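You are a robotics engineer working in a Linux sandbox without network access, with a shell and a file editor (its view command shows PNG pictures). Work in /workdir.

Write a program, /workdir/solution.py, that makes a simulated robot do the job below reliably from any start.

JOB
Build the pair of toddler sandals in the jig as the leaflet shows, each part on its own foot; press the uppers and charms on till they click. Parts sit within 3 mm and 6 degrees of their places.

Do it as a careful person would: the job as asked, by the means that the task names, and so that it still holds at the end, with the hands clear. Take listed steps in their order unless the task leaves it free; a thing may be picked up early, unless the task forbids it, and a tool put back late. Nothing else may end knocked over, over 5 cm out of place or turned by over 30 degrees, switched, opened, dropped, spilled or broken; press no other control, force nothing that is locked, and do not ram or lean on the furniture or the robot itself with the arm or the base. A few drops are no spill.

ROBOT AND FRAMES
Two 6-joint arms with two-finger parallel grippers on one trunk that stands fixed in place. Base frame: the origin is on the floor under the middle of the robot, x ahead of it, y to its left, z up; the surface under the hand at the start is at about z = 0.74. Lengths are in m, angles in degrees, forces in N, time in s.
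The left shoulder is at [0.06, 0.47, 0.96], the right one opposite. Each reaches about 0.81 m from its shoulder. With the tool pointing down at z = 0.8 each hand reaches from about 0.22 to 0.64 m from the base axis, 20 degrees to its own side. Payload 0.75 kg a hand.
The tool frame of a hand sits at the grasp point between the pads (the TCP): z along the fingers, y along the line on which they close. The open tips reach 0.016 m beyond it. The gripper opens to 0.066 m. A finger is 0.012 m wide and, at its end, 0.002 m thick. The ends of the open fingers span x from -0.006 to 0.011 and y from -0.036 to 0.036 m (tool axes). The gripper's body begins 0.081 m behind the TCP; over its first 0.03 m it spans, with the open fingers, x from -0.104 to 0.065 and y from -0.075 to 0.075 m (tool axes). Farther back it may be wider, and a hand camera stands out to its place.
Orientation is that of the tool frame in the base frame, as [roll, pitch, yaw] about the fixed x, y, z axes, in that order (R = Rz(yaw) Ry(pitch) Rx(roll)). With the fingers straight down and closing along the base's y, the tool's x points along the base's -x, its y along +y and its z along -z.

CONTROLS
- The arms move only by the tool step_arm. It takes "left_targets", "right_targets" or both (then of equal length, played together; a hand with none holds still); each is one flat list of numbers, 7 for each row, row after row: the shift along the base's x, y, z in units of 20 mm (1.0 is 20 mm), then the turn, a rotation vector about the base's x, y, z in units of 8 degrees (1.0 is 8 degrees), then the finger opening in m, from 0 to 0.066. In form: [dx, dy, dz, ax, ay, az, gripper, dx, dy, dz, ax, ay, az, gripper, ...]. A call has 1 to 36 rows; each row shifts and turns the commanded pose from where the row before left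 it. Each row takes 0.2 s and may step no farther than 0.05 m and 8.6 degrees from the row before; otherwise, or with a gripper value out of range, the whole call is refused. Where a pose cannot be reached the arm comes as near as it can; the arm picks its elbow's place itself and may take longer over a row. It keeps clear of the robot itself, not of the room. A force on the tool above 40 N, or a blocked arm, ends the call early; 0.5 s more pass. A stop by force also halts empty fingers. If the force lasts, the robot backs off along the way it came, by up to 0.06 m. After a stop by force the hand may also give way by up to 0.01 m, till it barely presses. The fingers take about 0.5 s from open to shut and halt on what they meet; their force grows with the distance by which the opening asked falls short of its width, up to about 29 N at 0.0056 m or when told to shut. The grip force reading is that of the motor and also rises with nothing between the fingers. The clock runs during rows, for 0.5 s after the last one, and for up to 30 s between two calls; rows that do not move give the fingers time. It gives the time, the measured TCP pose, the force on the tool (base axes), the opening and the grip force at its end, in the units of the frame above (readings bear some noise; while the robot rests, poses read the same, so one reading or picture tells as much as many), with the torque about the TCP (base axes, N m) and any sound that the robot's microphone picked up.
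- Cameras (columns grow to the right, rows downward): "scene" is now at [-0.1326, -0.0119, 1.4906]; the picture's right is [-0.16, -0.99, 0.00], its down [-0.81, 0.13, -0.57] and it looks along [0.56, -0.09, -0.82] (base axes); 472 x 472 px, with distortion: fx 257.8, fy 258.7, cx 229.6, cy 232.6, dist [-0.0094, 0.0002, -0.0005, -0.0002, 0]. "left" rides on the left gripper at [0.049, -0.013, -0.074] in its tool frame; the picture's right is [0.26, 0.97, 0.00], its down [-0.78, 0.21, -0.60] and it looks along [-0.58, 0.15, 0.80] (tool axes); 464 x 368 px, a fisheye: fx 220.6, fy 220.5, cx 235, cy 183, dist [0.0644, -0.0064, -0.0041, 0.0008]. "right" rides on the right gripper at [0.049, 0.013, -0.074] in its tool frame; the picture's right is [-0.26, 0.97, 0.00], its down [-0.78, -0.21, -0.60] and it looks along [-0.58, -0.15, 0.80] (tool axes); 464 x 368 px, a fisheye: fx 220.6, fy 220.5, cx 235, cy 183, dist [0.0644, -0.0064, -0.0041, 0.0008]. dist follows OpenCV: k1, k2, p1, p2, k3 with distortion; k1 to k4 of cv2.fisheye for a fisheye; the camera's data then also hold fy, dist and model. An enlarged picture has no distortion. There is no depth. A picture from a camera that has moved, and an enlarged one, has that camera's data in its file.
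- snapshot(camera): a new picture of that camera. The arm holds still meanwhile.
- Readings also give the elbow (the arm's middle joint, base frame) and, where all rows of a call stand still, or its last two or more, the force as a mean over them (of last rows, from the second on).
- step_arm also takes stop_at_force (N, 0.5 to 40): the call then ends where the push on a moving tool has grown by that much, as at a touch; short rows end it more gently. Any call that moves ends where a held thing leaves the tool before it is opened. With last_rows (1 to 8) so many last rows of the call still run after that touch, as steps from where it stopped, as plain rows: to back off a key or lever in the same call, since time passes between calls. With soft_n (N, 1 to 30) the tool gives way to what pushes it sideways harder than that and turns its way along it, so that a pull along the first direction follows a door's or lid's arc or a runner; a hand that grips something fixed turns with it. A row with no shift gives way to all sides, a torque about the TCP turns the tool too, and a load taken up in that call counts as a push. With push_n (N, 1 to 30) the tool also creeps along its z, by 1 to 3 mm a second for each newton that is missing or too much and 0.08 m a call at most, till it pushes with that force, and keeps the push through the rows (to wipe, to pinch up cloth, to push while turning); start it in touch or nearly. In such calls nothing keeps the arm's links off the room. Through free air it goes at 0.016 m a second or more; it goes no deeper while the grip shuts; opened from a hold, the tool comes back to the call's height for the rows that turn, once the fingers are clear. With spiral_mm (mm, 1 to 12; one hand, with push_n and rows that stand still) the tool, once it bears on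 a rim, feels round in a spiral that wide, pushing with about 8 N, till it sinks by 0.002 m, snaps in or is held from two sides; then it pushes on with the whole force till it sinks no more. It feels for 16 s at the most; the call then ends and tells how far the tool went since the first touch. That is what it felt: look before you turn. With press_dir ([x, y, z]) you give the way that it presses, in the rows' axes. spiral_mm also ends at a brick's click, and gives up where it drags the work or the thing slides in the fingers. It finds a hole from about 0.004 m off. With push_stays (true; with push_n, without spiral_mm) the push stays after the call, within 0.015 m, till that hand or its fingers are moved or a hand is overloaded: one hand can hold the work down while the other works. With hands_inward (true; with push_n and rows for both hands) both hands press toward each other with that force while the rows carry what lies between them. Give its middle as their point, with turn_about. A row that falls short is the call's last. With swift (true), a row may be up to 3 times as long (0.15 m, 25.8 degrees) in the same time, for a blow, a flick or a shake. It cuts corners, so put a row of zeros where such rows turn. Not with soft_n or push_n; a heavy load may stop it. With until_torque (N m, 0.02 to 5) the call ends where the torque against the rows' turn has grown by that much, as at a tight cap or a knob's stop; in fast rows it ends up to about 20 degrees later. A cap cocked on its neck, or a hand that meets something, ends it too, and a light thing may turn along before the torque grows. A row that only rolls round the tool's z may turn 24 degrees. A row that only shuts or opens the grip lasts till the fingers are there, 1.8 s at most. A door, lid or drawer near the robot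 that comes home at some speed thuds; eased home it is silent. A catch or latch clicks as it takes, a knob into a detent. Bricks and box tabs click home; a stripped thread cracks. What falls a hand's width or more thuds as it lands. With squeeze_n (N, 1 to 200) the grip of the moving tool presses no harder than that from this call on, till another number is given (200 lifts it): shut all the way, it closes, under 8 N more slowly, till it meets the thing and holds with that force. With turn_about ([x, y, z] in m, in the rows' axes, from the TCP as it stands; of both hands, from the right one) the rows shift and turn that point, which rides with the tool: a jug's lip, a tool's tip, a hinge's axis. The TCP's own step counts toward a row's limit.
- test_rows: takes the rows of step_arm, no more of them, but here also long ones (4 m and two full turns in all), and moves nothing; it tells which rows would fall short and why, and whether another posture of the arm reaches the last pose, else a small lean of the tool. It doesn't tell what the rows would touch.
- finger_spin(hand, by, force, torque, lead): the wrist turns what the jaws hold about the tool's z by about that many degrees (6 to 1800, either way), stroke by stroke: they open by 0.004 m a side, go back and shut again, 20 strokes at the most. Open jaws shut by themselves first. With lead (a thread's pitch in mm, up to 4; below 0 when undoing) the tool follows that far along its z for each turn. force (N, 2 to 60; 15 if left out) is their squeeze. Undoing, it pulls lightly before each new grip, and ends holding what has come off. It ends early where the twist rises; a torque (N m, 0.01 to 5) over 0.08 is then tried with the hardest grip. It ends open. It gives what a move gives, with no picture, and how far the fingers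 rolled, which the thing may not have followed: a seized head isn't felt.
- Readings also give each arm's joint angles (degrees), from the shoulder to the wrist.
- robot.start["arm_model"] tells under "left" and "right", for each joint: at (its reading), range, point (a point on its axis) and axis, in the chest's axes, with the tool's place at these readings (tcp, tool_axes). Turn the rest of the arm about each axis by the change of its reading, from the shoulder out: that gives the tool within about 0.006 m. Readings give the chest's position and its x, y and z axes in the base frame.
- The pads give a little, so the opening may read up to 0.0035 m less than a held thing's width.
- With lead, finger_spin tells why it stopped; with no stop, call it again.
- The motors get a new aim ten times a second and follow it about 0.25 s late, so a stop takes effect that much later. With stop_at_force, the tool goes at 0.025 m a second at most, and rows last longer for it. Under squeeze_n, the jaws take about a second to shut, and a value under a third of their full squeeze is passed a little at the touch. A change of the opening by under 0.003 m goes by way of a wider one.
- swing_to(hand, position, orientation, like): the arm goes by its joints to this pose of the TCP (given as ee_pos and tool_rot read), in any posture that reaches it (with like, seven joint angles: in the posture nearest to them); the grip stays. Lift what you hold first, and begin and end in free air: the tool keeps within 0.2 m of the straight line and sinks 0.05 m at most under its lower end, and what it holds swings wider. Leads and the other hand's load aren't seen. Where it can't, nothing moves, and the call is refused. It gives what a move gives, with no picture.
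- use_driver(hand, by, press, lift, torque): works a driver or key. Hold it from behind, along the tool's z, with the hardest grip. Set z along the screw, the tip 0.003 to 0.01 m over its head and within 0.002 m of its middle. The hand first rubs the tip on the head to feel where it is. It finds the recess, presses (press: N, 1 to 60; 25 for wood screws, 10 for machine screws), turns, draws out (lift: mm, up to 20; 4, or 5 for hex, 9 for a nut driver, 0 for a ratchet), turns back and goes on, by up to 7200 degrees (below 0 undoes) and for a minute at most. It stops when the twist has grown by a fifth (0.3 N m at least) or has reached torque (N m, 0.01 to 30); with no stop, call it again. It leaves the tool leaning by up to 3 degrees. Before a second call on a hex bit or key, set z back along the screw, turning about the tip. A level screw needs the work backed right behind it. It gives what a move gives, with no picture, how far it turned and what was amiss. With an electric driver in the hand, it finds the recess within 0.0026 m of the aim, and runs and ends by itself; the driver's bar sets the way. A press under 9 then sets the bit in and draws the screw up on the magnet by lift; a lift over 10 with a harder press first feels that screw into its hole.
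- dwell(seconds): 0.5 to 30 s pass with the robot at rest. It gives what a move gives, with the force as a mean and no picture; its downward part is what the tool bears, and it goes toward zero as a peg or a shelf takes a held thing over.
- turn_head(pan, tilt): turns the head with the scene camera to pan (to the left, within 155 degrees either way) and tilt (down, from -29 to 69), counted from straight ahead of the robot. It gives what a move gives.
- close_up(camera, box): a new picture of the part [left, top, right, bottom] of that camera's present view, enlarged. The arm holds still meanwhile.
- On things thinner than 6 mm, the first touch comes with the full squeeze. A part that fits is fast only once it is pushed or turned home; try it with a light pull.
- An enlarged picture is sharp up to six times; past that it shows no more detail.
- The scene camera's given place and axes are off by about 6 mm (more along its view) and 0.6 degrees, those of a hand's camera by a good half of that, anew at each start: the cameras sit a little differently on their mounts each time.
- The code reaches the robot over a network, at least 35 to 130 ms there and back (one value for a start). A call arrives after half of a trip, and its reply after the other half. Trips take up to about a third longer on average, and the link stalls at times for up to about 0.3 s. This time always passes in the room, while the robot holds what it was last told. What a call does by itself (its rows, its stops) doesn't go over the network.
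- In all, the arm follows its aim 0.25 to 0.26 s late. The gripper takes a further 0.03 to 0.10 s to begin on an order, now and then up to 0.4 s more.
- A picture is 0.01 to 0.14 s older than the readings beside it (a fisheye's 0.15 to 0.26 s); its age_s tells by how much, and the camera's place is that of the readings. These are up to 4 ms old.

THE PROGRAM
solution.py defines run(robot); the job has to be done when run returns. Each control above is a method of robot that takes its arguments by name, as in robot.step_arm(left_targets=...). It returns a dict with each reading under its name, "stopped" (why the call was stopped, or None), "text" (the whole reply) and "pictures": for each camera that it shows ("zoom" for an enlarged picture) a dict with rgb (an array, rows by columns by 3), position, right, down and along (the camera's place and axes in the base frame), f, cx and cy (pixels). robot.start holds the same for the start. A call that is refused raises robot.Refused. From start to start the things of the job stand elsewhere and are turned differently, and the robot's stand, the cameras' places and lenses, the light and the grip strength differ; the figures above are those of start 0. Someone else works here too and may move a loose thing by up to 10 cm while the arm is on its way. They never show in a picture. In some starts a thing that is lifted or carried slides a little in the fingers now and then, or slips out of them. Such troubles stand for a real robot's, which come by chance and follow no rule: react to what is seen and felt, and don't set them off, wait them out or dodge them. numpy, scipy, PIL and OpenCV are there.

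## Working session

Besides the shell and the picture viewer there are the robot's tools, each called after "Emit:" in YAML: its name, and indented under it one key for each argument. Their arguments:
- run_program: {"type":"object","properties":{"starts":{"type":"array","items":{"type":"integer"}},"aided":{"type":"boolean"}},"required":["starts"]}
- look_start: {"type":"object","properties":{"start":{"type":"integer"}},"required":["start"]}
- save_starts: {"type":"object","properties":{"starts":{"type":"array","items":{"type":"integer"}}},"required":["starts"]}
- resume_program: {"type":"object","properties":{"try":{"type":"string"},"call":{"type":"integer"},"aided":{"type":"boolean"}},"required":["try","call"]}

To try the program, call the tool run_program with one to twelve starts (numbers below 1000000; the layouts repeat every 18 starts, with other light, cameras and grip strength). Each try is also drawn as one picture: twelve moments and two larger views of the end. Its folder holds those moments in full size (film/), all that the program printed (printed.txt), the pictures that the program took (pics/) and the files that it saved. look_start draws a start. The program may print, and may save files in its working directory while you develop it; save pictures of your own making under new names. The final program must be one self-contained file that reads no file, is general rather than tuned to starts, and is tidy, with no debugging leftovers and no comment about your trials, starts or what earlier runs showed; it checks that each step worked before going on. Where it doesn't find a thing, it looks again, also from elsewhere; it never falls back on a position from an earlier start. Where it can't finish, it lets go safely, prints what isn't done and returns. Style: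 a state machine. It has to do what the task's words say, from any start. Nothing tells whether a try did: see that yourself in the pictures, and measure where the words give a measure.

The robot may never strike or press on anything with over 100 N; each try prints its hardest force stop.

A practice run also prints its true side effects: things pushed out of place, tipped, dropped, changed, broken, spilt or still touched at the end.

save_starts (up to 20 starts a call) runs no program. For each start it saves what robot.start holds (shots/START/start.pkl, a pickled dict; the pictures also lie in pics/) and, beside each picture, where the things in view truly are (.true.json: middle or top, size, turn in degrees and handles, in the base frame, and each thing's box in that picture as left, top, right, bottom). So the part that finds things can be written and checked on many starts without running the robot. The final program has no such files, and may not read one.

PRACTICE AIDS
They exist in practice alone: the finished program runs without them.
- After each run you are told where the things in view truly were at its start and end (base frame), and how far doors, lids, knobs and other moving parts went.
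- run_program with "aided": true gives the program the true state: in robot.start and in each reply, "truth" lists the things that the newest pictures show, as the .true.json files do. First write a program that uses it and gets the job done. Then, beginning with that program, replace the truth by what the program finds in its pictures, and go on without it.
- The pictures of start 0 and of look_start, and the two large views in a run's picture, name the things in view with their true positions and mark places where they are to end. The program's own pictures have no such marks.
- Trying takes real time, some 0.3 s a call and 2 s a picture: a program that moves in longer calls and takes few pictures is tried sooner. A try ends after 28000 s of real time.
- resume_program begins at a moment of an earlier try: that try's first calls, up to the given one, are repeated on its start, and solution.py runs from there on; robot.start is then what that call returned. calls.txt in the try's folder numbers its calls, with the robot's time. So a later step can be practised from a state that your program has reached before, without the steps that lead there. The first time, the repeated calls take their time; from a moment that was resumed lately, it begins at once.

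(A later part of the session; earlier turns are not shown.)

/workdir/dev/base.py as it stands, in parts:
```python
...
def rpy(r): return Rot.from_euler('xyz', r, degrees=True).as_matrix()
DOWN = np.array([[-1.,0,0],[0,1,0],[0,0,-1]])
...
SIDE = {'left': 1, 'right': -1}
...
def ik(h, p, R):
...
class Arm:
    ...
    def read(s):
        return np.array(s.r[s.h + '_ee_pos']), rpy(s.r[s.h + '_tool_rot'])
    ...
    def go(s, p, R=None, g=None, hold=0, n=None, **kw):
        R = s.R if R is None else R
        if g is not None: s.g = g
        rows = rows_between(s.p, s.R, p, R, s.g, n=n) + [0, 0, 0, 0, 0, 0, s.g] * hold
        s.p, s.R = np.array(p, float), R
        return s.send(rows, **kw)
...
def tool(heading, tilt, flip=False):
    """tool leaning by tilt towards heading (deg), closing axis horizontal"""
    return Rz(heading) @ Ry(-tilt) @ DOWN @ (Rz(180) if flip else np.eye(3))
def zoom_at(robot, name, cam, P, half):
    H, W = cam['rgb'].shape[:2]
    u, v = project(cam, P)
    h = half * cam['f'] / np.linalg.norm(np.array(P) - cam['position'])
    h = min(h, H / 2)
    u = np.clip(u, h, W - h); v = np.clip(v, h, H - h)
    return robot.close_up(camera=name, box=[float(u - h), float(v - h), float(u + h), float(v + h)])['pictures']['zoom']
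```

Emit:
run_program:
  starts: [0]

```text
start 0: the program ran to its end; ended at 102 s after 90 calls; force stops 0; side effects: none; picture: runs/004_start0/film.png
truly, at the start (base frame, m): left outsole middle [0.469, 0.074, 0.755], turned -89.0 degrees; left midsole middle [0.458, -0.425, 0.744], turned -94.0 degrees; left footbed middle [0.44, 0.287, 0.744], turned -90.0 degrees; heel cushion middle [0.453, 0.195, 0.744], turned 61.0 degrees; ball cushion middle [0.297, -0.048, 0.744], turned -149.0 degrees; right outsole middle [0.365, -0.563, 0.755], turned -19.0 degrees; right midsole middle [0.615, 0.168, 0.744], turned 86.0 degrees; right footbed middle [0.48, -0.295, 0.744], turned -92.0 degrees; heel cushion middle [0.351, -0.284, 0.744], turned -2.0 degrees; ball cushion middle [0.311, 0.011, 0.744], turned 110.0 degrees; left toe cap middle [0.316, -0.428, 0.757], turned -82.0 degrees; clover charm middle [0.264, -0.447, 0.744], turned 156.0 degrees; left instep strap middle [0.371, 0.41, 0.762], turned 98.0 degrees; star charm middle [0.264, 0.147, 0.744], turned -43.0 degrees; left heel cup middle [0.29, -0.292, 0.76], turned 110.0 degrees; right toe cap middle [0.276, 0.229, 0.757], turned 2.0 degrees
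truly, at the end (base frame, m): left outsole middle [0.469, 0.074, 0.755], turned -89.0 degrees; left midsole middle [0.458, -0.425, 0.744], turned -94.0 degrees; left footbed middle [0.44, 0.287, 0.744], turned -90.0 degrees; heel cushion middle [0.453, 0.195, 0.744], turned 61.0 degrees; ball cushion middle [0.297, -0.048, 0.744], turned -149.0 degrees; right outsole middle [0.365, -0.563, 0.755], turned -19.0 degrees; right midsole middle [0.615, 0.168, 0.744], turned 86.0 degrees; right footbed middle [0.48, -0.295, 0.744], turned -92.0 degrees; heel cushion middle [0.351, -0.284, 0.744], turned -2.0 degrees; ball cushion middle [0.311, 0.011, 0.744], turned 110.0 degrees; left toe cap middle [0.316, -0.428, 0.757], turned -82.0 degrees; clover charm middle [0.264, -0.447, 0.744], turned 156.0 degrees; left instep strap middle [0.371, 0.41, 0.762], turned 98.0 degrees; star charm middle [0.264, 0.147, 0.744], turned -43.0 degrees; left heel cup middle [0.29, -0.292, 0.76], turned 110.0 degrees; right toe cap middle [0.276, 0.229, 0.757], turned 2.0 degrees
-0.4, 0.8] q [49.0, 36.3, 0.0, 85.7, -32.5, 44.7, -110.0] [  49.    36.1    0.    85.8  -32.5   44.6 -109.9] None
0 1 [-0.4 -3.  82. ] [-1.4 -3.   2. ] [-0.4, -0.5, 1.4]
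0 1 [-0.3 -3.5 81. ] [-2.3 -3.5  1. ] [-1.0, -1.1, 0.7]
0 1 [-0.3 -3.5 80.9] [-3.3 -3.5  0.9] [-1.6, -2.5, 1.1]
0 1 [-0.6 -3.3 80.4] [-4.6 -3.3  0.4] [-3.1, -2.6, 0.8]
0 1 [-0.4 -2.7 79. ] [-5.4 -2.7 -1. ] [-3.8, -3.9, 1.0]
0 1 [-0.3 -2.7 79.1] [-6.3 -2.7 -0.9] [-2.5, -3.3, 1.2]
0 -1 [-0.2 -2.6 79.1] [-5.2 -2.6 -0.9] [-3.5, -2.0, 0.2]
0 -1 [-0.1 -2.6 79.1] [-4.1 -2.6 -0.9] [-2.0, -1.9, 1.8]
0 -1 [-0.1 -2.7 79. ] [-3.1 -2.7 -1. ] [-0.8, 0.7, 1.3]
0 -1 [-0.1 -2.7 79. ] [-2.1 -2.7 -1. ] [0.2, 0.3, 0.8]
0 -1 [ 0.  -2.8 79. ] [-1.  -2.8 -1. ] [2.7, 1.1, 0.8]
0 -1 [-0.8 -4.4 77.6] [-0.8 -4.4 -2.4] [2.3, 1.5, -0.1]
0 -1 [-1.5 -4.8 76.3] [-0.5 -4.8 -3.7] [3.1, 1.9, -0.1]
0 -1 [-2.  -5.6 75.5] [-0.  -5.6 -4.5] [2.2, 2.0, 0.7]
1 1 [-3.  -4.8 75.5] [-1.  -5.8 -4.5] [1.1, 1.6, -0.1]
1 1 [-3.4 -5.1 75.4] [-1.4 -7.1 -4.6] [-0.4, -1.6, 0.4]
1 1 [-3.7 -5.3 75.4] [-1.7 -8.3 -4.6] [-2.1, -2.5, 0.3]
1 1 [-3.6 -3.7 76.4] [-1.6 -7.7 -3.6] [-2.8, -4.1, 0.7]
1 1 [-4.8 -2.4 76.9] [-2.8 -7.4 -3.1] [-2.6, -3.3, 0.3]
1 1 [-4.5 -1.9 77.8] [-2.5 -7.9 -2.2] [-1.7, -3.6, 0.2]
1 -1 [-4.4 -1.6 77.9] [-2.4 -6.6 -2.1] [-0.2, -0.3, 0.6]
1 -1 [-4.1 -1.3 77.6] [-2.1 -5.3 -2.4] [-0.2, -0.7, 0.6]
1 -1 [-4.  -1.  77.6] [-2.  -4.  -2.4] [0.1, 0.4, -0.3]
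1 -1 [-4.2 -0.5 77.8] [-2.2 -2.5 -2.2] [0.9, 1.8, 0.9]
1 -1 [-4.5 -0.7 77.3] [-2.5 -1.7 -2.7] [2.2, 2.0, -0.3]
1 -1 [-5.  -1.1 76.4] [-3.  -1.1 -3.6] [1.6, 2.5, -0.1]
1 -1 [-6.4 -2.4 74.3] [-4.4 -1.4 -5.7] [1.3, 1.9, -0.5]
1 -1 [-6.5 -2.9 73.4] [-4.5 -0.9 -6.6] [3.2, 3.0, -0.5]
2 1 [-6.5 -3.  73.4] [-4.5 -1.  -7.6] [2.5, 3.6, -1.6]
2 1 [-6.8 -3.4 73.1] [-4.8 -1.4 -8.9] [2.9, 4.4, -1.4]
2 1 [-7.1 -4.1 72.8] [ -5.1  -2.1 -10.2] [2.7, 2.7, -1.7]
2 1 [-7.6 -4.9 73.1] [ -5.6  -2.9 -10.9] [1.9, 1.2, -2.9]
2 1 [-7.4 -4.7 73.9] [ -5.4  -2.7 -11.1] [3.4, 3.2, -2.4]
2 1 [-7.6 -5.  74.3] [ -5.6  -3.  -11.7] [2.0, 4.1, -2.2]
2 -1 [-7.6 -5.  74.4] [ -5.6  -3.  -10.6] [1.8, 2.8, -1.7]
2 -1 [-7.5 -5.1 74.4] [-5.5 -3.1 -9.6] [2.4, 3.5, -2.2]
2 -1 [-7.4 -4.8 74.6] [-5.4 -2.8 -8.4] [1.5, 2.7, -0.5]
2 -1 [-7.1 -4.2 74.6] [-5.1 -2.2 -7.4] [2.2, 3.5, -0.3]
2 -1 [-6.7 -3.9 74.9] [-4.7 -1.9 -6.1] [3.0, 3.6, -1.4]
2 -1 [-6.6 -3.9 74.9] [-4.6 -1.9 -5.1] [0.7, 1.8, -0.9]
2 -1 [-6.4 -3.6 75.2] [-4.4 -1.6 -3.8] [1.7, 1.9, -0.2]
2 -1 [-6.3 -3.5 75.3] [-4.3 -1.5 -2.7] [0.0, 0.7, 0.2]
0.04 0.0
0.02 0.1
0.0 23.0
```

```bash
cd /workdir; head -18 runs/004_start0/printed.txt | cut -c1-250; ls runs/004_start0/pics | grep png | tr '\n' ' '; cat > dev/mont.py <<'EOF'
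import sys,glob
from PIL import Image, ImageDraw
def mont(files,out,cols=3,size=470):
    rows=(len(files)+cols-1)//cols
    ims=[Image.open(f).convert('RGB') for f in files]
    hh=max(int(size*im.height/im.width) for im in ims)
    W=Image.new('RGB',(cols*size,rows*hh))
    for k,(f,im) in enumerate(zip(files,ims)):
        im=im.resize((size,int(size*im.height/im.width)),Image.LANCZOS)
        ImageDraw.Draw(im).text((3,3),f.split('/')[-1][:-4],fill=(255,0,0))
        W.paste(im,((k%cols)*size,(k//cols)*hh))
    W.save(out)
if __name__=='__main__':
    mont(sys.argv[4:],sys.argv[1],int(sys.argv[2]),int(sys.argv[3]))
EOF
cd runs/004_start0/pics; python3 /workdir/dev/mont.py /tmp/a0.png 3 470 $(ls *zoom.png | head -6);  python3 /workdir/dev/mont.py /tmp/a1.png 4 380 $(ls *right.png | tail -11)
```

```text
side err mm [-1.2  5.  -8.3] deg [-2.96  1.11  0.15] F [2.6, 3.3, -1.1] q [47.1, 14.5, 0.0, 109.6, 133.5, 46.1, 77.1] [ 47.1  14.4   0.  109.7 133.4  46.1  77.2] None
side err mm [-2.7  2.2 -4. ] deg [-1.86  0.31  1.63] F [1.2, 0.0, -0.4] q [46.3, 14.5, 0.0, 109.6, 132.0, 48.4, 167.6] [ 46.3  14.4   0.  109.7 132.   48.5 167.7] None
side err mm [ 3.8  0.1 -4. ] deg [-0.96  1.02 -1.6 ] F [0.7, 0.4, 0.4] q [46.8, 14.3, 0.0, 110.5, 137.1, 47.4, -15.5] [ 46.9  14.2   0.  110.6 137.2  47.3 -15.6] None
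jig err mm [-3.4 -7.   0.6] deg [-0.2   0.7   0.35] F [-3.8, -4.5, 0.4] q [44.7, 36.9, 0.0, 76.8, -12.0, 56.7, 50.1] [ 44.7  36.8   0.   76.9 -12.1  56.8  50.1] None
jig err mm [-0.5 -3.4  4.4] deg [ 0.17 -0.3   0.4 ] F [1.5, 1.9, 1.3] q [49.0, 37.1, 0.0, 89.0, -36.9, 38.8, 74.7] [ 49.   37.    0.   89.1 -37.   38.8  74.9] None
jig err mm [ -4.1  -7.9 -14. ] deg [-2.91  2.88 -0.98] F [-0.4, -0.1, -3.3] q [49.0, 35.7, 0.0, 85.5, -31.2, 47.0, -111.6] [  49.    35.6    0.    85.5  -31.1   47.1 -111.6] None
jig err mm [-2.4 -6.  -2.9] deg [-2.    2.09 -0.74] F [-2.5, -4.6, 0.8] q [53.3, 43.2, 0.0, 79.9, -40.2, 45.1, -100.6] [  53.3   43.1    0.    79.9  -40.1   45.2 -100.6] None
jig err mm [-4.9 -1.4 -9.3] deg [-2.52  2.17 -0.17] F [2.6, 3.5, -2.3] q [47.7, 36.2, 0.0, 97.8, -49.2, 34.3, -94.3] [ 47.7  36.1   0.   97.9 -49.1  34.4 -94.2] None
jig err mm [ -9.7  -4.3 -15.1] deg [-3.33  2.18  0.28] F [-1.7, 0.0, -2.6] q [41.2, 32.7, 0.0, 95.6, 2.6, 25.5, 173.7] [ 41.2  32.6   0.   95.7   2.5  25.6 173.7] None
jig err mm [-6.7 -1.8 -1.4] deg [-1.9   0.1  -0.45] F [-4.7, -2.1, 2.3] q [33.3, 36.8, 0.0, 85.4, 32.9, 46.3, 103.1] [ 33.2  36.8   0.   85.4  32.8  46.4 103.1] None
jig err mm [ -2.   -6.5 -13.7] deg [-2.75  2.89 -0.72] F [1.8, 0.8, -1.9] q [48.7, 30.8, 0.0, 80.7, -17.0, 60.2, -123.8] [  48.7   30.7    0.    80.9  -17.    60.2 -123.6] None
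base err mm [ 0.3 -3.1  3.2] deg [-1.4   1.6  -0.68] F [0.6, 0.3, 2.0] q [49.0, 36.2, 0.0, 85.6, -32.5, 44.7, -110.0] [  49.    36.1    0.    85.7  -32.4   44.7 -110.1] None
zero err mm [ 0.1 -3.2  3. ] deg [-1.49  1.6  -0.73] F [0.6, 0.1, 1.1] q [49.0, 36.2, 0.0, 85.6, -32.5, 44.7, -110.0] [  49.    36.2    0.    85.7  -32.4   44.8 -110. ] None
zero err mm [-0.  -3.2  2.7] deg [-1.49  1.6  -0.63] F [0.4, 0.1, 1.6] q [49.0, 36.2, 0.0, 85.7, -32.5, 44.7, -110.0] [  49.    36.2    0.    85.7  -32.5   44.7 -110. ] None
zero err mm [-0.3 -3.2  2.4] deg [-1.49  1.6  -0.63] F [0.4, -0.4, 0.8] q [49.0, 36.3, 0.0, 85.7, -32.5, 44.7, -110.0] [  49.    36.1    0.    85.8  -32.5   44.6 -109.9] None
0 1 [-0.4 -3.  82. ] [-1.4 -3.   2. ] [-0.4, -0.5, 1.4]
0 1 [-0.3 -3.5 81. ] [-2.3 -3.5  1. ] [-1.0, -1.1, 0.7]
0 1 [-0.3 -3.5 80.9] [-3.3 -3.5  0.9] [-1.6, -2.5, 1.1]
000_left.png 000_right.png 000_scene.png 002_scene.png 005_zoom.png 006_zoom.png 008_zoom.png 009_zoom.png 012_zoom.png 013_zoom.png 017_right.png 018_zoom.png 020_right.png 021_zoom.png 024_right.png 025_zoom.png 027_right.png 028_zoom.png 030_right.png 031_zoom.png 035_right.png 036_zoom.png 039_right.png 040_zoom.png 044_right.png 045_zoom.png 100_right.png 102_right.png 104_right.png 
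```

View /tmp/a0.png

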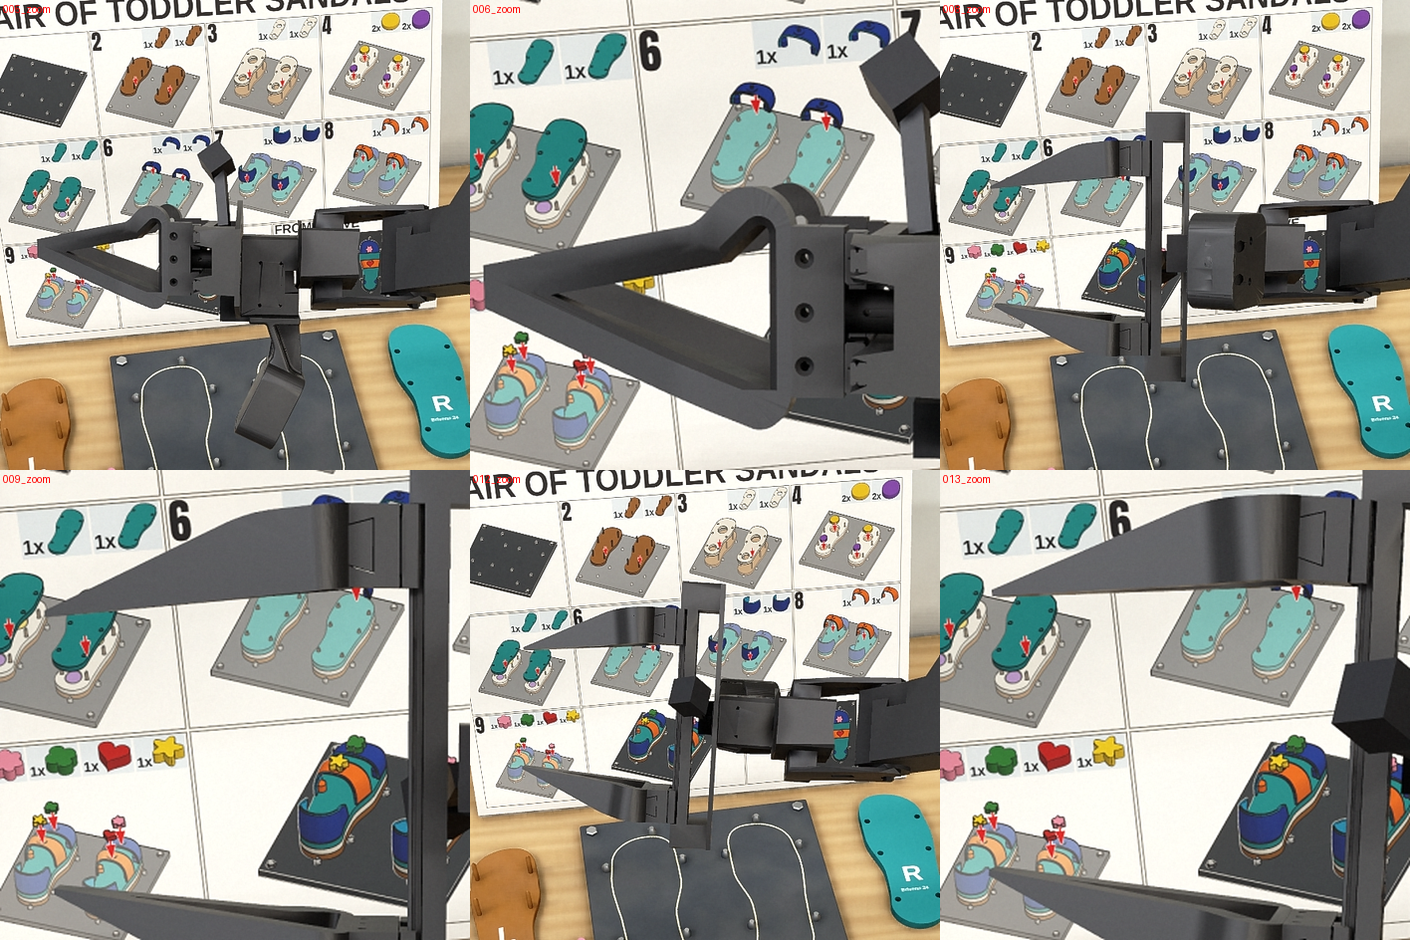

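View /tmp/a1.png

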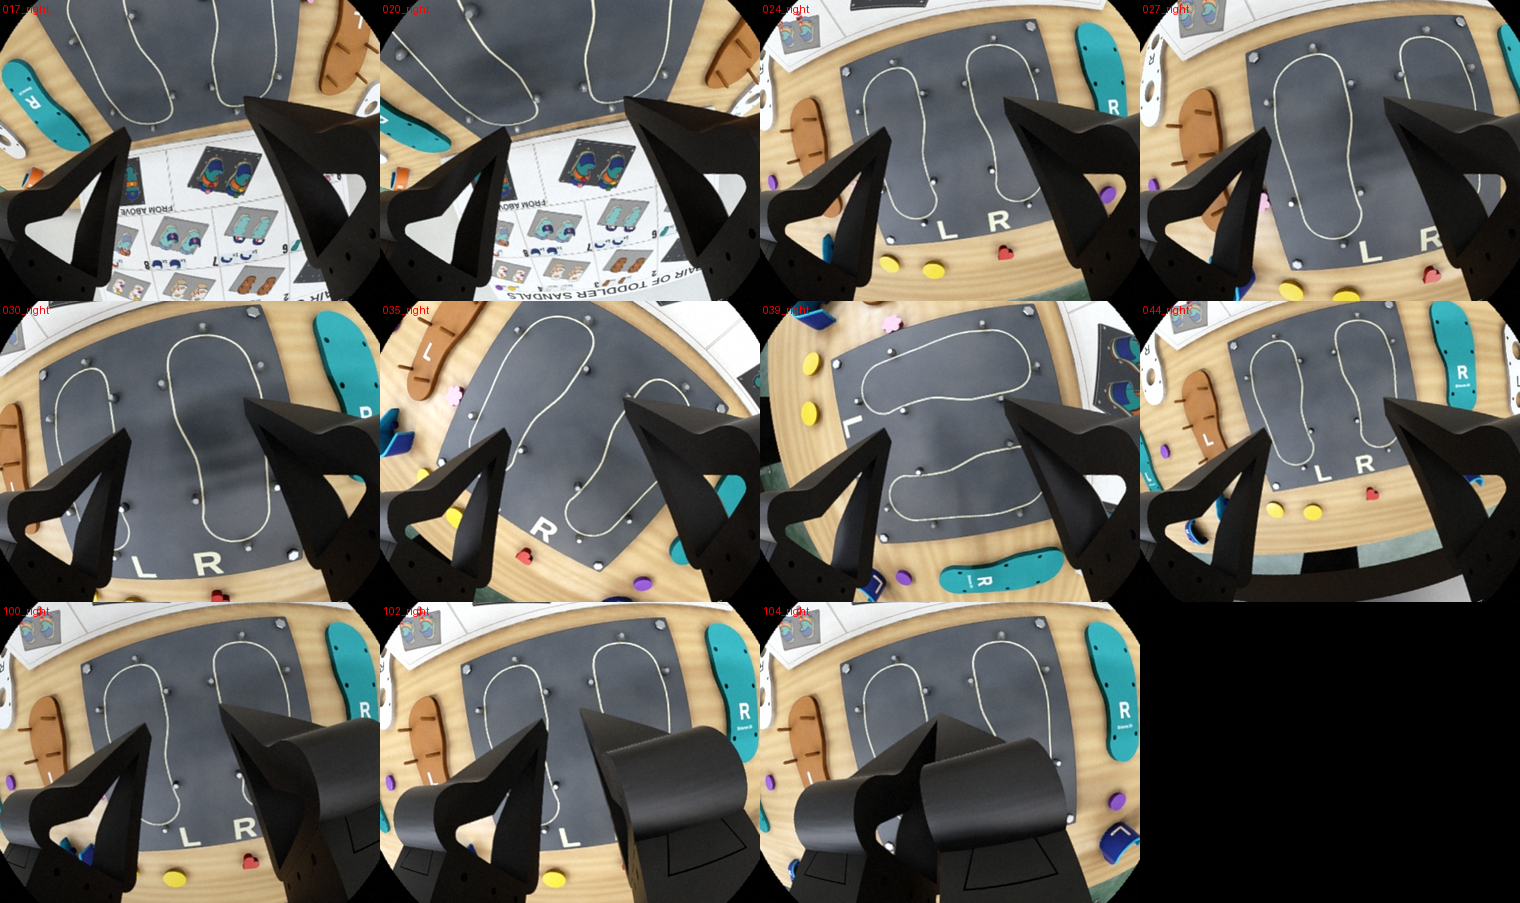

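```bash
cd /workdir; cat > /tmp/t.py <<'EOF'
exec(open('dev/base.py').read())
np.set_printoptions(precision=2,suppress=True,linewidth=200)
log=pickle.load(open('runs/004_start0/log.pkl','rb'))
I=[0,1,3,4,5,6]
prev=None
for e in log:
    if e['kind']!='move' or e['h']!='right': continue
    r=e['r']; qc=ik('right',e['p'],e['R'])[I]; q=ik('right',np.array(r['right_ee_pos']),rpy(r['right_tool_rot']))[I]
    if prev is not None: print(r['time'],'dcmd',qc-prev[0],'dq',q-prev[1],'err',q-qc)
    prev=qc,q
EOF
python3 /tmp/t.py
```

```text
13.1 dcmd [ 0.  0.  0.  0.  0. 90.] dq [-0.78 -0.02  0.03 -1.43  2.38 90.5 ] err [-0.23  0.11 -0.77 -3.88 -0.87  2.98]
20.0 dcmd [   0.    0.    0.    0.    0. -180.] dq [   0.54   -0.2     0.89    5.2    -1.17 -183.21] err [ 0.32 -0.08  0.12  1.32 -2.04 -0.23]
25.1 dcmd [  -3.28    8.95  -31.75 -135.88   28.67   58.59] dq [  -3.29    8.21  -30.78 -136.76   30.46   58.23] err [ 0.3  -0.82  1.09  0.43 -0.25 -0.59]
26.7 dcmd [  1.87  14.67  -3.71 -12.63 -21.02   7.84] dq [  1.12  14.36  -2.98 -12.51 -21.01   7.42] err [-0.45 -1.13  1.83  0.56 -0.24 -1.01]
28.4 dcmd [  4.12   0.19  12.83 -23.99 -17.59  23.92] dq [  4.33   0.2   12.27 -24.93 -18.    24.81] err [-0.24 -1.12  1.27 -0.38 -0.65 -0.12]
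35.5 dcmd [   0.     -4.24   -1.11    3.45    4.39 -184.6 ] dq [   0.01   -1.31   -3.62    5.87    8.29 -186.53] err [-0.23  1.8  -1.24  2.05  3.25 -2.04]
37.0 dcmd [ 4.3   8.84 -5.8  -9.91 -1.32 12.15] dq [ 4.27  7.46 -5.63 -8.97 -1.86 10.97] err [-0.26  0.42 -1.07  2.99  2.71 -3.21]
38.7 dcmd [ -6.27  -7.98  18.46  -9.93 -10.64   7.47] dq [ -5.59  -6.97  18.02  -9.   -10.83   6.41] err [ 0.42  1.43 -1.51  3.92  2.53 -4.27]
49.0 dcmd [ -6.84  -3.33  -3.46  58.88  -8.98 260.63] dq [ -6.48  -3.51  -2.2   51.58  -8.76 267.99] err [ 0.77  1.25 -0.25 -3.38  2.74  3.09]
52.3 dcmd [ -8.06   6.22 -11.75  29.51  23.98 -70.33] dq [ -7.98   4.14 -10.33  30.35  20.8  -70.62] err [ 0.86 -0.83  1.16 -2.54 -0.44  2.79]
61.4 dcmd [  16.73   -9.07   -1.79  -53.32   10.14 -222.97] dq [  15.45   -6.07   -4.49  -49.81   13.81 -226.77] err [-0.42  2.18 -1.54  0.98  3.23 -1.01]
62.8 dcmd [  0.14   7.37   5.03 -16.88 -15.45  15.31] dq [  0.27   5.42   4.8  -15.4  -15.55  13.58] err [-0.29  0.23 -1.76  2.46  3.12 -2.74]
63.8 dcmd [0. 0. 0. 0. 0. 0.] dq [ 0.04  0.03 -0.01 -0.07  0.09  0.09] err [-0.25  0.26 -1.77  2.39  3.22 -2.65]
64.8 dcmd [0. 0. 0. 0. 0. 0.] dq [-0.   -0.    0.07 -0.02 -0.11 -0.05] err [-0.26  0.26 -1.7   2.37  3.11 -2.7 ]
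65.8 dcmd [0. 0. 0. 0. 0. 0.] dq [ 0.03 -0.    0.07 -0.04 -0.05  0.08] err [-0.23  0.26 -1.63  2.33  3.07 -2.62]
66.5 dcmd [-0.09  0.11 -0.2   0.08  0.03 -0.18] dq [ 0.02  0.06 -0.01 -0.03 -0.02  0.06] err [-0.11  0.21 -1.45  2.22  3.01 -2.39]
67.3 dcmd [-0.09  0.11 -0.2   0.08  0.03 -0.18] dq [-0.05  0.11 -0.02  0.05  0.03 -0.04] err [-0.07  0.22 -1.27  2.19  3.   -2.26]
68.0 dcmd [-0.09  0.11 -0.2   0.08  0.04 -0.18] dq [ 0.    0.01  0.   -0.02 -0.01 -0.15] err [ 0.02  0.12 -1.06  2.08  2.96 -2.24]
68.8 dcmd [-0.09  0.11 -0.2   0.08  0.04 -0.18] dq [ 0.02  0.06 -0.04  0.11  0.03 -0.23] err [ 0.13  0.08 -0.9   2.11  2.95 -2.29]
69.6 dcmd [-0.09  0.11 -0.2   0.08  0.04 -0.18] dq [-0.02  0.28 -0.28  0.26  0.06 -0.39] err [ 0.2   0.24 -0.98  2.29  2.98 -2.51]
70.3 dcmd [-0.09  0.11 -0.2   0.08  0.04 -0.18] dq [-0.01  0.   -0.02  0.01  0.02 -0.03] err [ 0.28  0.14 -0.8   2.22  2.96 -2.36]
71.1 dcmd [ 0.09 -0.11  0.2  -0.08 -0.04  0.18] dq [-0.    0.02 -0.04  0.01  0.02 -0.02] err [ 0.19  0.27 -1.04  2.31  3.01 -2.55]
71.9 dcmd [ 0.09 -0.11  0.2  -0.08 -0.04  0.18] dq [ 0.02 -0.01  0.05 -0.16 -0.06  0.15] err [ 0.12  0.37 -1.2   2.24  2.99 -2.58]
72.6 dcmd [ 0.09 -0.11  0.2  -0.08 -0.04  0.18] dq [ 0.    0.02 -0.01 -0.02  0.04  0.11] err [ 0.03  0.5  -1.42  2.3   3.07 -2.64]
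73.4 dcmd [ 0.09 -0.11  0.2  -0.08 -0.04  0.18] dq [0. 0. 0. 0. 0. 0.] err [-0.06  0.6  -1.62  2.38  3.1  -2.82]
74.2 dcmd [ 0.09 -0.11  0.2  -0.08 -0.03  0.18] dq [ 0.01  0.04 -0.08 -0.02  0.13  0.18] err [-0.14  0.75 -1.9   2.44  3.26 -2.81]
74.9 dcmd [ 0.09 -0.11  0.2  -0.08 -0.03  0.18] dq [-0.04 -0.06  0.39 -0.11 -0.13  0.25] err [-0.28  0.8  -1.71  2.42  3.17 -2.74]
75.7 dcmd [ 0.09 -0.1   0.2  -0.08 -0.03  0.18] dq [ 0.03  0.01  0.27 -0.16 -0.23  0.25] err [-0.34  0.91 -1.63  2.34  2.98 -2.66]
76.4 dcmd [ 0.09 -0.1   0.2  -0.08 -0.03  0.18] dq [-0.02 -0.01  0.16  0.   -0.01  0.03] err [-0.45  1.01 -1.67  2.42  3.   -2.8 ]
77.2 dcmd [ 0.08  0.12 -0.23  0.05  0.13 -0.01] dq [ 0.14 -0.03  0.06 -0.02 -0.    0.06] err [-0.38  0.86 -1.38  2.35  2.87 -2.73]
78.0 dcmd [ 0.08  0.12 -0.23  0.05  0.13 -0.01] dq [ 0.04 -0.02  0.07 -0.08  0.07  0.11] err [-0.42  0.71 -1.08  2.21  2.81 -2.6 ]
78.7 dcmd [ 0.08  0.12 -0.23  0.05  0.13 -0.01] dq [ 0.01  0.   -0.04  0.1   0.16 -0.08] err [-0.49  0.59 -0.89  2.26  2.85 -2.67]
79.5 dcmd [ 0.08  0.12 -0.23  0.05  0.13 -0.01] dq [ 0.13  0.07 -0.32 -0.    0.19 -0.06] err [-0.44  0.54 -0.97  2.21  2.91 -2.72]
80.3 dcmd [ 0.08  0.12 -0.24  0.05  0.13 -0.01] dq [ 0.2  -0.04 -0.04  0.02  0.11  0.04] err [-0.31  0.37 -0.77  2.18  2.89 -2.66]
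81.1 dcmd [ 0.08  0.12 -0.24  0.05  0.13 -0.02] dq [ 0.02 -0.04 -0.1  -0.03  0.04  0.09] err [-0.37  0.21 -0.63  2.09  2.81 -2.56]
81.9 dcmd [-0.08 -0.12  0.24 -0.05 -0.13  0.02] dq [ 0.01  0.04 -0.09  0.03  0.05 -0.03] err [-0.28  0.37 -0.96  2.17  2.99 -2.61]
82.6 dcmd [-0.08 -0.12  0.24 -0.05 -0.13  0.01] dq [-0.03  0.06 -0.04  0.04 -0.12 -0.05] err [-0.23  0.55 -1.23  2.27  3.   -2.67]
83.4 dcmd [-0.08 -0.12  0.23 -0.05 -0.13  0.01] dq [-0.01  0.   -0.01  0.05 -0.1  -0.05] err [-0.16  0.68 -1.48  2.37  3.03 -2.74]
84.2 dcmd [-0.08 -0.12  0.23 -0.05 -0.13  0.01] dq [ 0.06 -0.04  0.07 -0.11 -0.12  0.14] err [-0.03  0.76 -1.64  2.32  3.03 -2.61]
84.9 dcmd [-0.08 -0.12  0.23 -0.05 -0.13  0.01] dq [-0.03 -0.01  0.1   0.11 -0.1  -0.16] err [ 0.02  0.87 -1.78  2.48  3.06 -2.79]
85.7 dcmd [-0.08 -0.12  0.23 -0.05 -0.13  0.01] dq [ 0.04  0.04  0.14 -0.15 -0.03  0.21] err [ 0.14  1.03 -1.87  2.39  3.16 -2.59]
86.5 dcmd [-0.08 -0.12  0.23 -0.05 -0.13  0.01] dq [ 0.   -0.01  0.43 -0.02 -0.19 -0.01] err [ 0.22  1.14 -1.68  2.42  3.1  -2.61]
87.3 dcmd [-0.08 -0.12  0.23 -0.05 -0.13  0.01] dq [-0.05 -0.02  0.24 -0.08 -0.3  -0.08] err [ 0.25  1.24 -1.66  2.39  2.92 -2.71]
88.1 dcmd [ 0.   -0.11 -0.03  0.09  0.11 -0.12] dq [ 0.02  0.03 -0.06 -0.04  0.12  0.03] err [ 0.27  1.38 -1.69  2.27  2.94 -2.56]
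88.9 dcmd [ 0.   -0.11 -0.03  0.09  0.11 -0.12] dq [-0.   -0.05  0.16 -0.06 -0.1   0.08] err [ 0.26  1.44 -1.5   2.12  2.73 -2.36]
89.6 dcmd [ 0.   -0.11 -0.03  0.09  0.11 -0.12] dq [-0.    0.02  0.    0.03  0.2  -0.02] err [ 0.26  1.56 -1.47  2.06  2.82 -2.26]
90.4 dcmd [ 0.   -0.11 -0.03  0.09  0.11 -0.12] dq [-0.05 -0.11  0.06  0.25  0.18 -0.24] err [ 0.22  1.56 -1.38  2.22  2.89 -2.39]
91.2 dcmd [ 0.   -0.11 -0.03  0.09  0.11 -0.12] dq [ 0.04 -0.03 -0.08 -0.09  0.12  0.15] err [ 0.25  1.63 -1.43  2.04  2.9  -2.12]
91.9 dcmd [ 0.   -0.1  -0.03  0.09  0.11 -0.12] dq [-0.02 -0.06 -0.01  0.14  0.13 -0.24] err [ 0.24  1.68 -1.41  2.1   2.93 -2.24]
92.7 dcmd [ 0.    0.1   0.03 -0.09 -0.11  0.12] dq [ 0.   -0.01 -0.    0.01  0.01 -0.01] err [ 0.24  1.56 -1.44  2.19  3.05 -2.37]
93.5 dcmd [ 0.    0.11  0.03 -0.09 -0.11  0.12] dq [-0.04 -0.05  0.08  0.03 -0.15 -0.05] err [ 0.19  1.41 -1.39  2.31  3.01 -2.53]
94.2 dcmd [ 0.    0.11  0.03 -0.09 -0.11  0.12] dq [ 0.01 -0.03  0.05 -0.1  -0.14  0.09] err [ 0.21  1.27 -1.36  2.3   2.99 -2.56]
95.0 dcmd [ 0.    0.11  0.03 -0.09 -0.11  0.12] dq [-0.01  0.06 -0.12  0.08 -0.05 -0.09] err [ 0.2   1.23 -1.51  2.47  3.05 -2.76]
95.8 dcmd [ 0.    0.11  0.03 -0.09 -0.11  0.12] dq [ 0.02 -0.03  0.06 -0.24 -0.18  0.2 ] err [ 0.22  1.09 -1.48  2.32  2.98 -2.67]
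96.5 dcmd [ 0.    0.11  0.03 -0.09 -0.11  0.12] dq [-0.02 -0.01  0.02  0.02 -0.06 -0.11] err [ 0.19  0.97 -1.49  2.42  3.03 -2.9 ]
97.3 dcmd [ 0.    0.11  0.03 -0.09 -0.11  0.12] dq [ 0.02 -0.01 -0.01 -0.09 -0.06  0.17] err [ 0.21  0.85 -1.53  2.42  3.08 -2.85]
98.1 dcmd [ 0.    0.11  0.03 -0.09 -0.11  0.12] dq [-0.03 -0.03  0.04  0.05 -0.11 -0.06] err [ 0.18  0.71 -1.52  2.56  3.08 -3.03]
99.4 dcmd [0. 0. 0. 0. 0. 0.] dq [-0.01  0.01  0.02 -0.43 -0.09  0.59] err [ 0.18  0.73 -1.5   2.13  3.   -2.44]
100.8 dcmd [0. 0. 0. 0. 0. 0.] dq [-0.    0.01 -0.03 -0.19  0.08 -0.05] err [ 0.18  0.74 -1.53  1.94  3.07 -2.49]
102.3 dcmd [0. 0. 0. 0. 0. 0.] dq [-0.01 -0.01  0.06  0.28 -0.03 -0.11] err [ 0.17  0.73 -1.47  2.22  3.05 -2.59]
```

```bash
cd /workdir; cat >> dev/base.py <<'EOF'
def _swing(s, p, R):
    s.r = s.robot.swing_to(hand=s.h, position=[float(v) for v in p], orientation=[float(v) for v in Rot.from_matrix(R).as_euler('xyz', degrees=True)], like=[float(v) for v in ik(s.h, np.array(p), R)])
    s.p, s.R = np.array(p, float), R
    s.log.append(dict(kind='swing', h=s.h, p=s.p.copy(), R=s.R.copy(), g=s.g, r={k: v for k, v in s.r.items() if k != 'pictures'}))
    return s.r
Arm.swing = _swing
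def ok(h, p, R, m=8):
    q = ik(h, np.array(p, float), R)
    return q is not None and abs(q[6]) < 175 - m and abs(q[4]) < 170 and q[1] < 70 - 2 and 22 < q[3] < 170 and 10 < q[5] < 120
EOF
cat > dev/exp2.py <<'EOF'
def run(robot):
    log=[]
    arms={h:Arm(robot,h,log) for h in SIDE}
    for h in SIDE:
        t=time.time(); r=arms[h].swing([0.3,0.45*SIDE[h],0.98],DOWN); print(r['text'][:300] if h=='left' else '', time.time()-t)
    parts=[('right','ltoe',[0.316,-0.428,0.757],0.055),('right','lheel',[0.29,-0.292,0.76],0.06),('left','rtoe',[0.276,0.229,0.757],0.055),('left','lstrap',[0.371,0.41,0.762],0.055)]
    for h,name,P,half in parts:
        A=arms[h]; P=np.array(P)
        for hd,tl,fl in [(0,35,True),(0,25,False),(90,20,False),(-90,20,False),(0,-15,True),(45,10,False),(-45,-10,True)]:
            R=tool(hd,tl,fl)
            v=R@np.array([-0.58,0.15*SIDE[h],0.80]); c=R@np.array([0.049,-0.013*SIDE[h],-0.074])
            d=0.16
            while (P-d*v-c)[2]<0.83: d+=0.01
            p=P-d*v-c
            if not ok(h,p,R): print('skip',name,hd,tl,fl); continue
            if A.p[2]<0.87: A.go(A.p+[0,0,0.05])
            A.swing(p+[0,0,0.04],R); A.go(p,hold=1)
            cam=dict(robot.start['pictures'][h]); pp,RR=A.read()
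            cam['position']=pp+RR@[0.049,-0.013*SIDE[h],-0.074]
            cam['right']=RR@[0.26*SIDE[h],0.97,0]; cam['down']=RR@[-0.78,0.21*SIDE[h],-0.6]; cam['along']=RR@[-0.58,0.15*SIDE[h],0.8]
            z=zoom_at(robot,h,cam,P,half)
            log.append(dict(kind='pic',name=name,cam=z))
    pickle.dump(log,open('log.pkl','wb'))
EOF
cat dev/base.py dev/exp2.py > solution.py
```

```text
(no output)
```

Emit:
run_program:
  starts: [0]

```text
start 0: the program ran to its end; ended at 113 s after 88 calls; force stops 0; side effects: none; picture: runs/005_start0/film.png
truly, at the start (base frame, m): left outsole middle [0.469, 0.074, 0.755], turned -89.0 degrees; left midsole middle [0.458, -0.425, 0.744], turned -94.0 degrees; left footbed middle [0.44, 0.287, 0.744], turned -90.0 degrees; heel cushion middle [0.453, 0.195, 0.744], turned 61.0 degrees; ball cushion middle [0.297, -0.048, 0.744], turned -149.0 degrees; right outsole middle [0.365, -0.563, 0.755], turned -19.0 degrees; right midsole middle [0.615, 0.168, 0.744], turned 86.0 degrees; right footbed middle [0.48, -0.295, 0.744], turned -92.0 degrees; heel cushion middle [0.351, -0.284, 0.744], turned -2.0 degrees; ball cushion middle [0.311, 0.011, 0.744], turned 110.0 degrees; left toe cap middle [0.316, -0.428, 0.757], turned -82.0 degrees; clover charm middle [0.264, -0.447, 0.744], turned 156.0 degrees; left instep strap middle [0.371, 0.41, 0.762], turned 98.0 degrees; star charm middle [0.264, 0.147, 0.744], turned -43.0 degrees; left heel cup middle [0.29, -0.292, 0.76], turned 110.0 degrees; right toe cap middle [0.276, 0.229, 0.757], turned 2.0 degrees
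truly, at the end (base frame, m): left outsole middle [0.469, 0.074, 0.755], turned -89.0 degrees; left midsole middle [0.458, -0.425, 0.744], turned -94.0 degrees; left footbed middle [0.44, 0.287, 0.744], turned -90.0 degrees; heel cushion middle [0.453, 0.195, 0.744], turned 61.0 degrees; ball cushion middle [0.297, -0.048, 0.744], turned -149.0 degrees; right outsole middle [0.365, -0.563, 0.755], turned -19.0 degrees; right midsole middle [0.615, 0.168, 0.744], turned 86.0 degrees; right footbed middle [0.48, -0.295, 0.744], turned -92.0 degrees; heel cushion middle [0.351, -0.284, 0.744], turned -2.0 degrees; ball cushion middle [0.311, 0.011, 0.744], turned 110.0 degrees; left toe cap middle [0.316, -0.428, 0.757], turned -82.0 degrees; clover charm middle [0.264, -0.447, 0.744], turned 156.0 degrees; left instep strap middle [0.301, 0.388, 0.762], turned 102.0 degrees; star charm middle [0.264, 0.147, 0.744], turned -43.0 degrees; left heel cup middle [0.29, -0.292, 0.76], turned 110.0 degrees; right toe cap middle [0.276, 0.229, 0.757], turned 2.0 degrees
time: 1.7
left_ee_pos: [0.3001, 0.449, 0.9762]
left_tool_rot: [179.8, -1.1, -179.7]
left_wrist_force: [2.1, -1.1, 0.1]
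left_wrist_torque: [-0.01, 0.05, 0.06]
left_width: 0.066
left_grasp_force: 0.0
left_joint angles: [5.1, -19.2, 0.0, 126.0, -0.1, 74.2, 5.4]
left_elbow: [0.0181, 0.4741, 1.2631]
righ 1.1484131813049316
 1.2916793823242188
skip ltoe 0 35 True
skip ltoe 0 25 False
skip ltoe 0 -15 True
skip rtoe -45 -10 True
skip lstrap 0 35 True
skip lstrap 0 -15 True
```

```bash
cd /workdir/runs/005_start0/pics; python3 /workdir/dev/mont.py /tmp/a0.png 4 400 $(ls *zoom.png | head -11);  python3 /workdir/dev/mont.py /tmp/a1.png 4 400 $(ls *zoom.png | tail -11)
```

```text
(no output)
```

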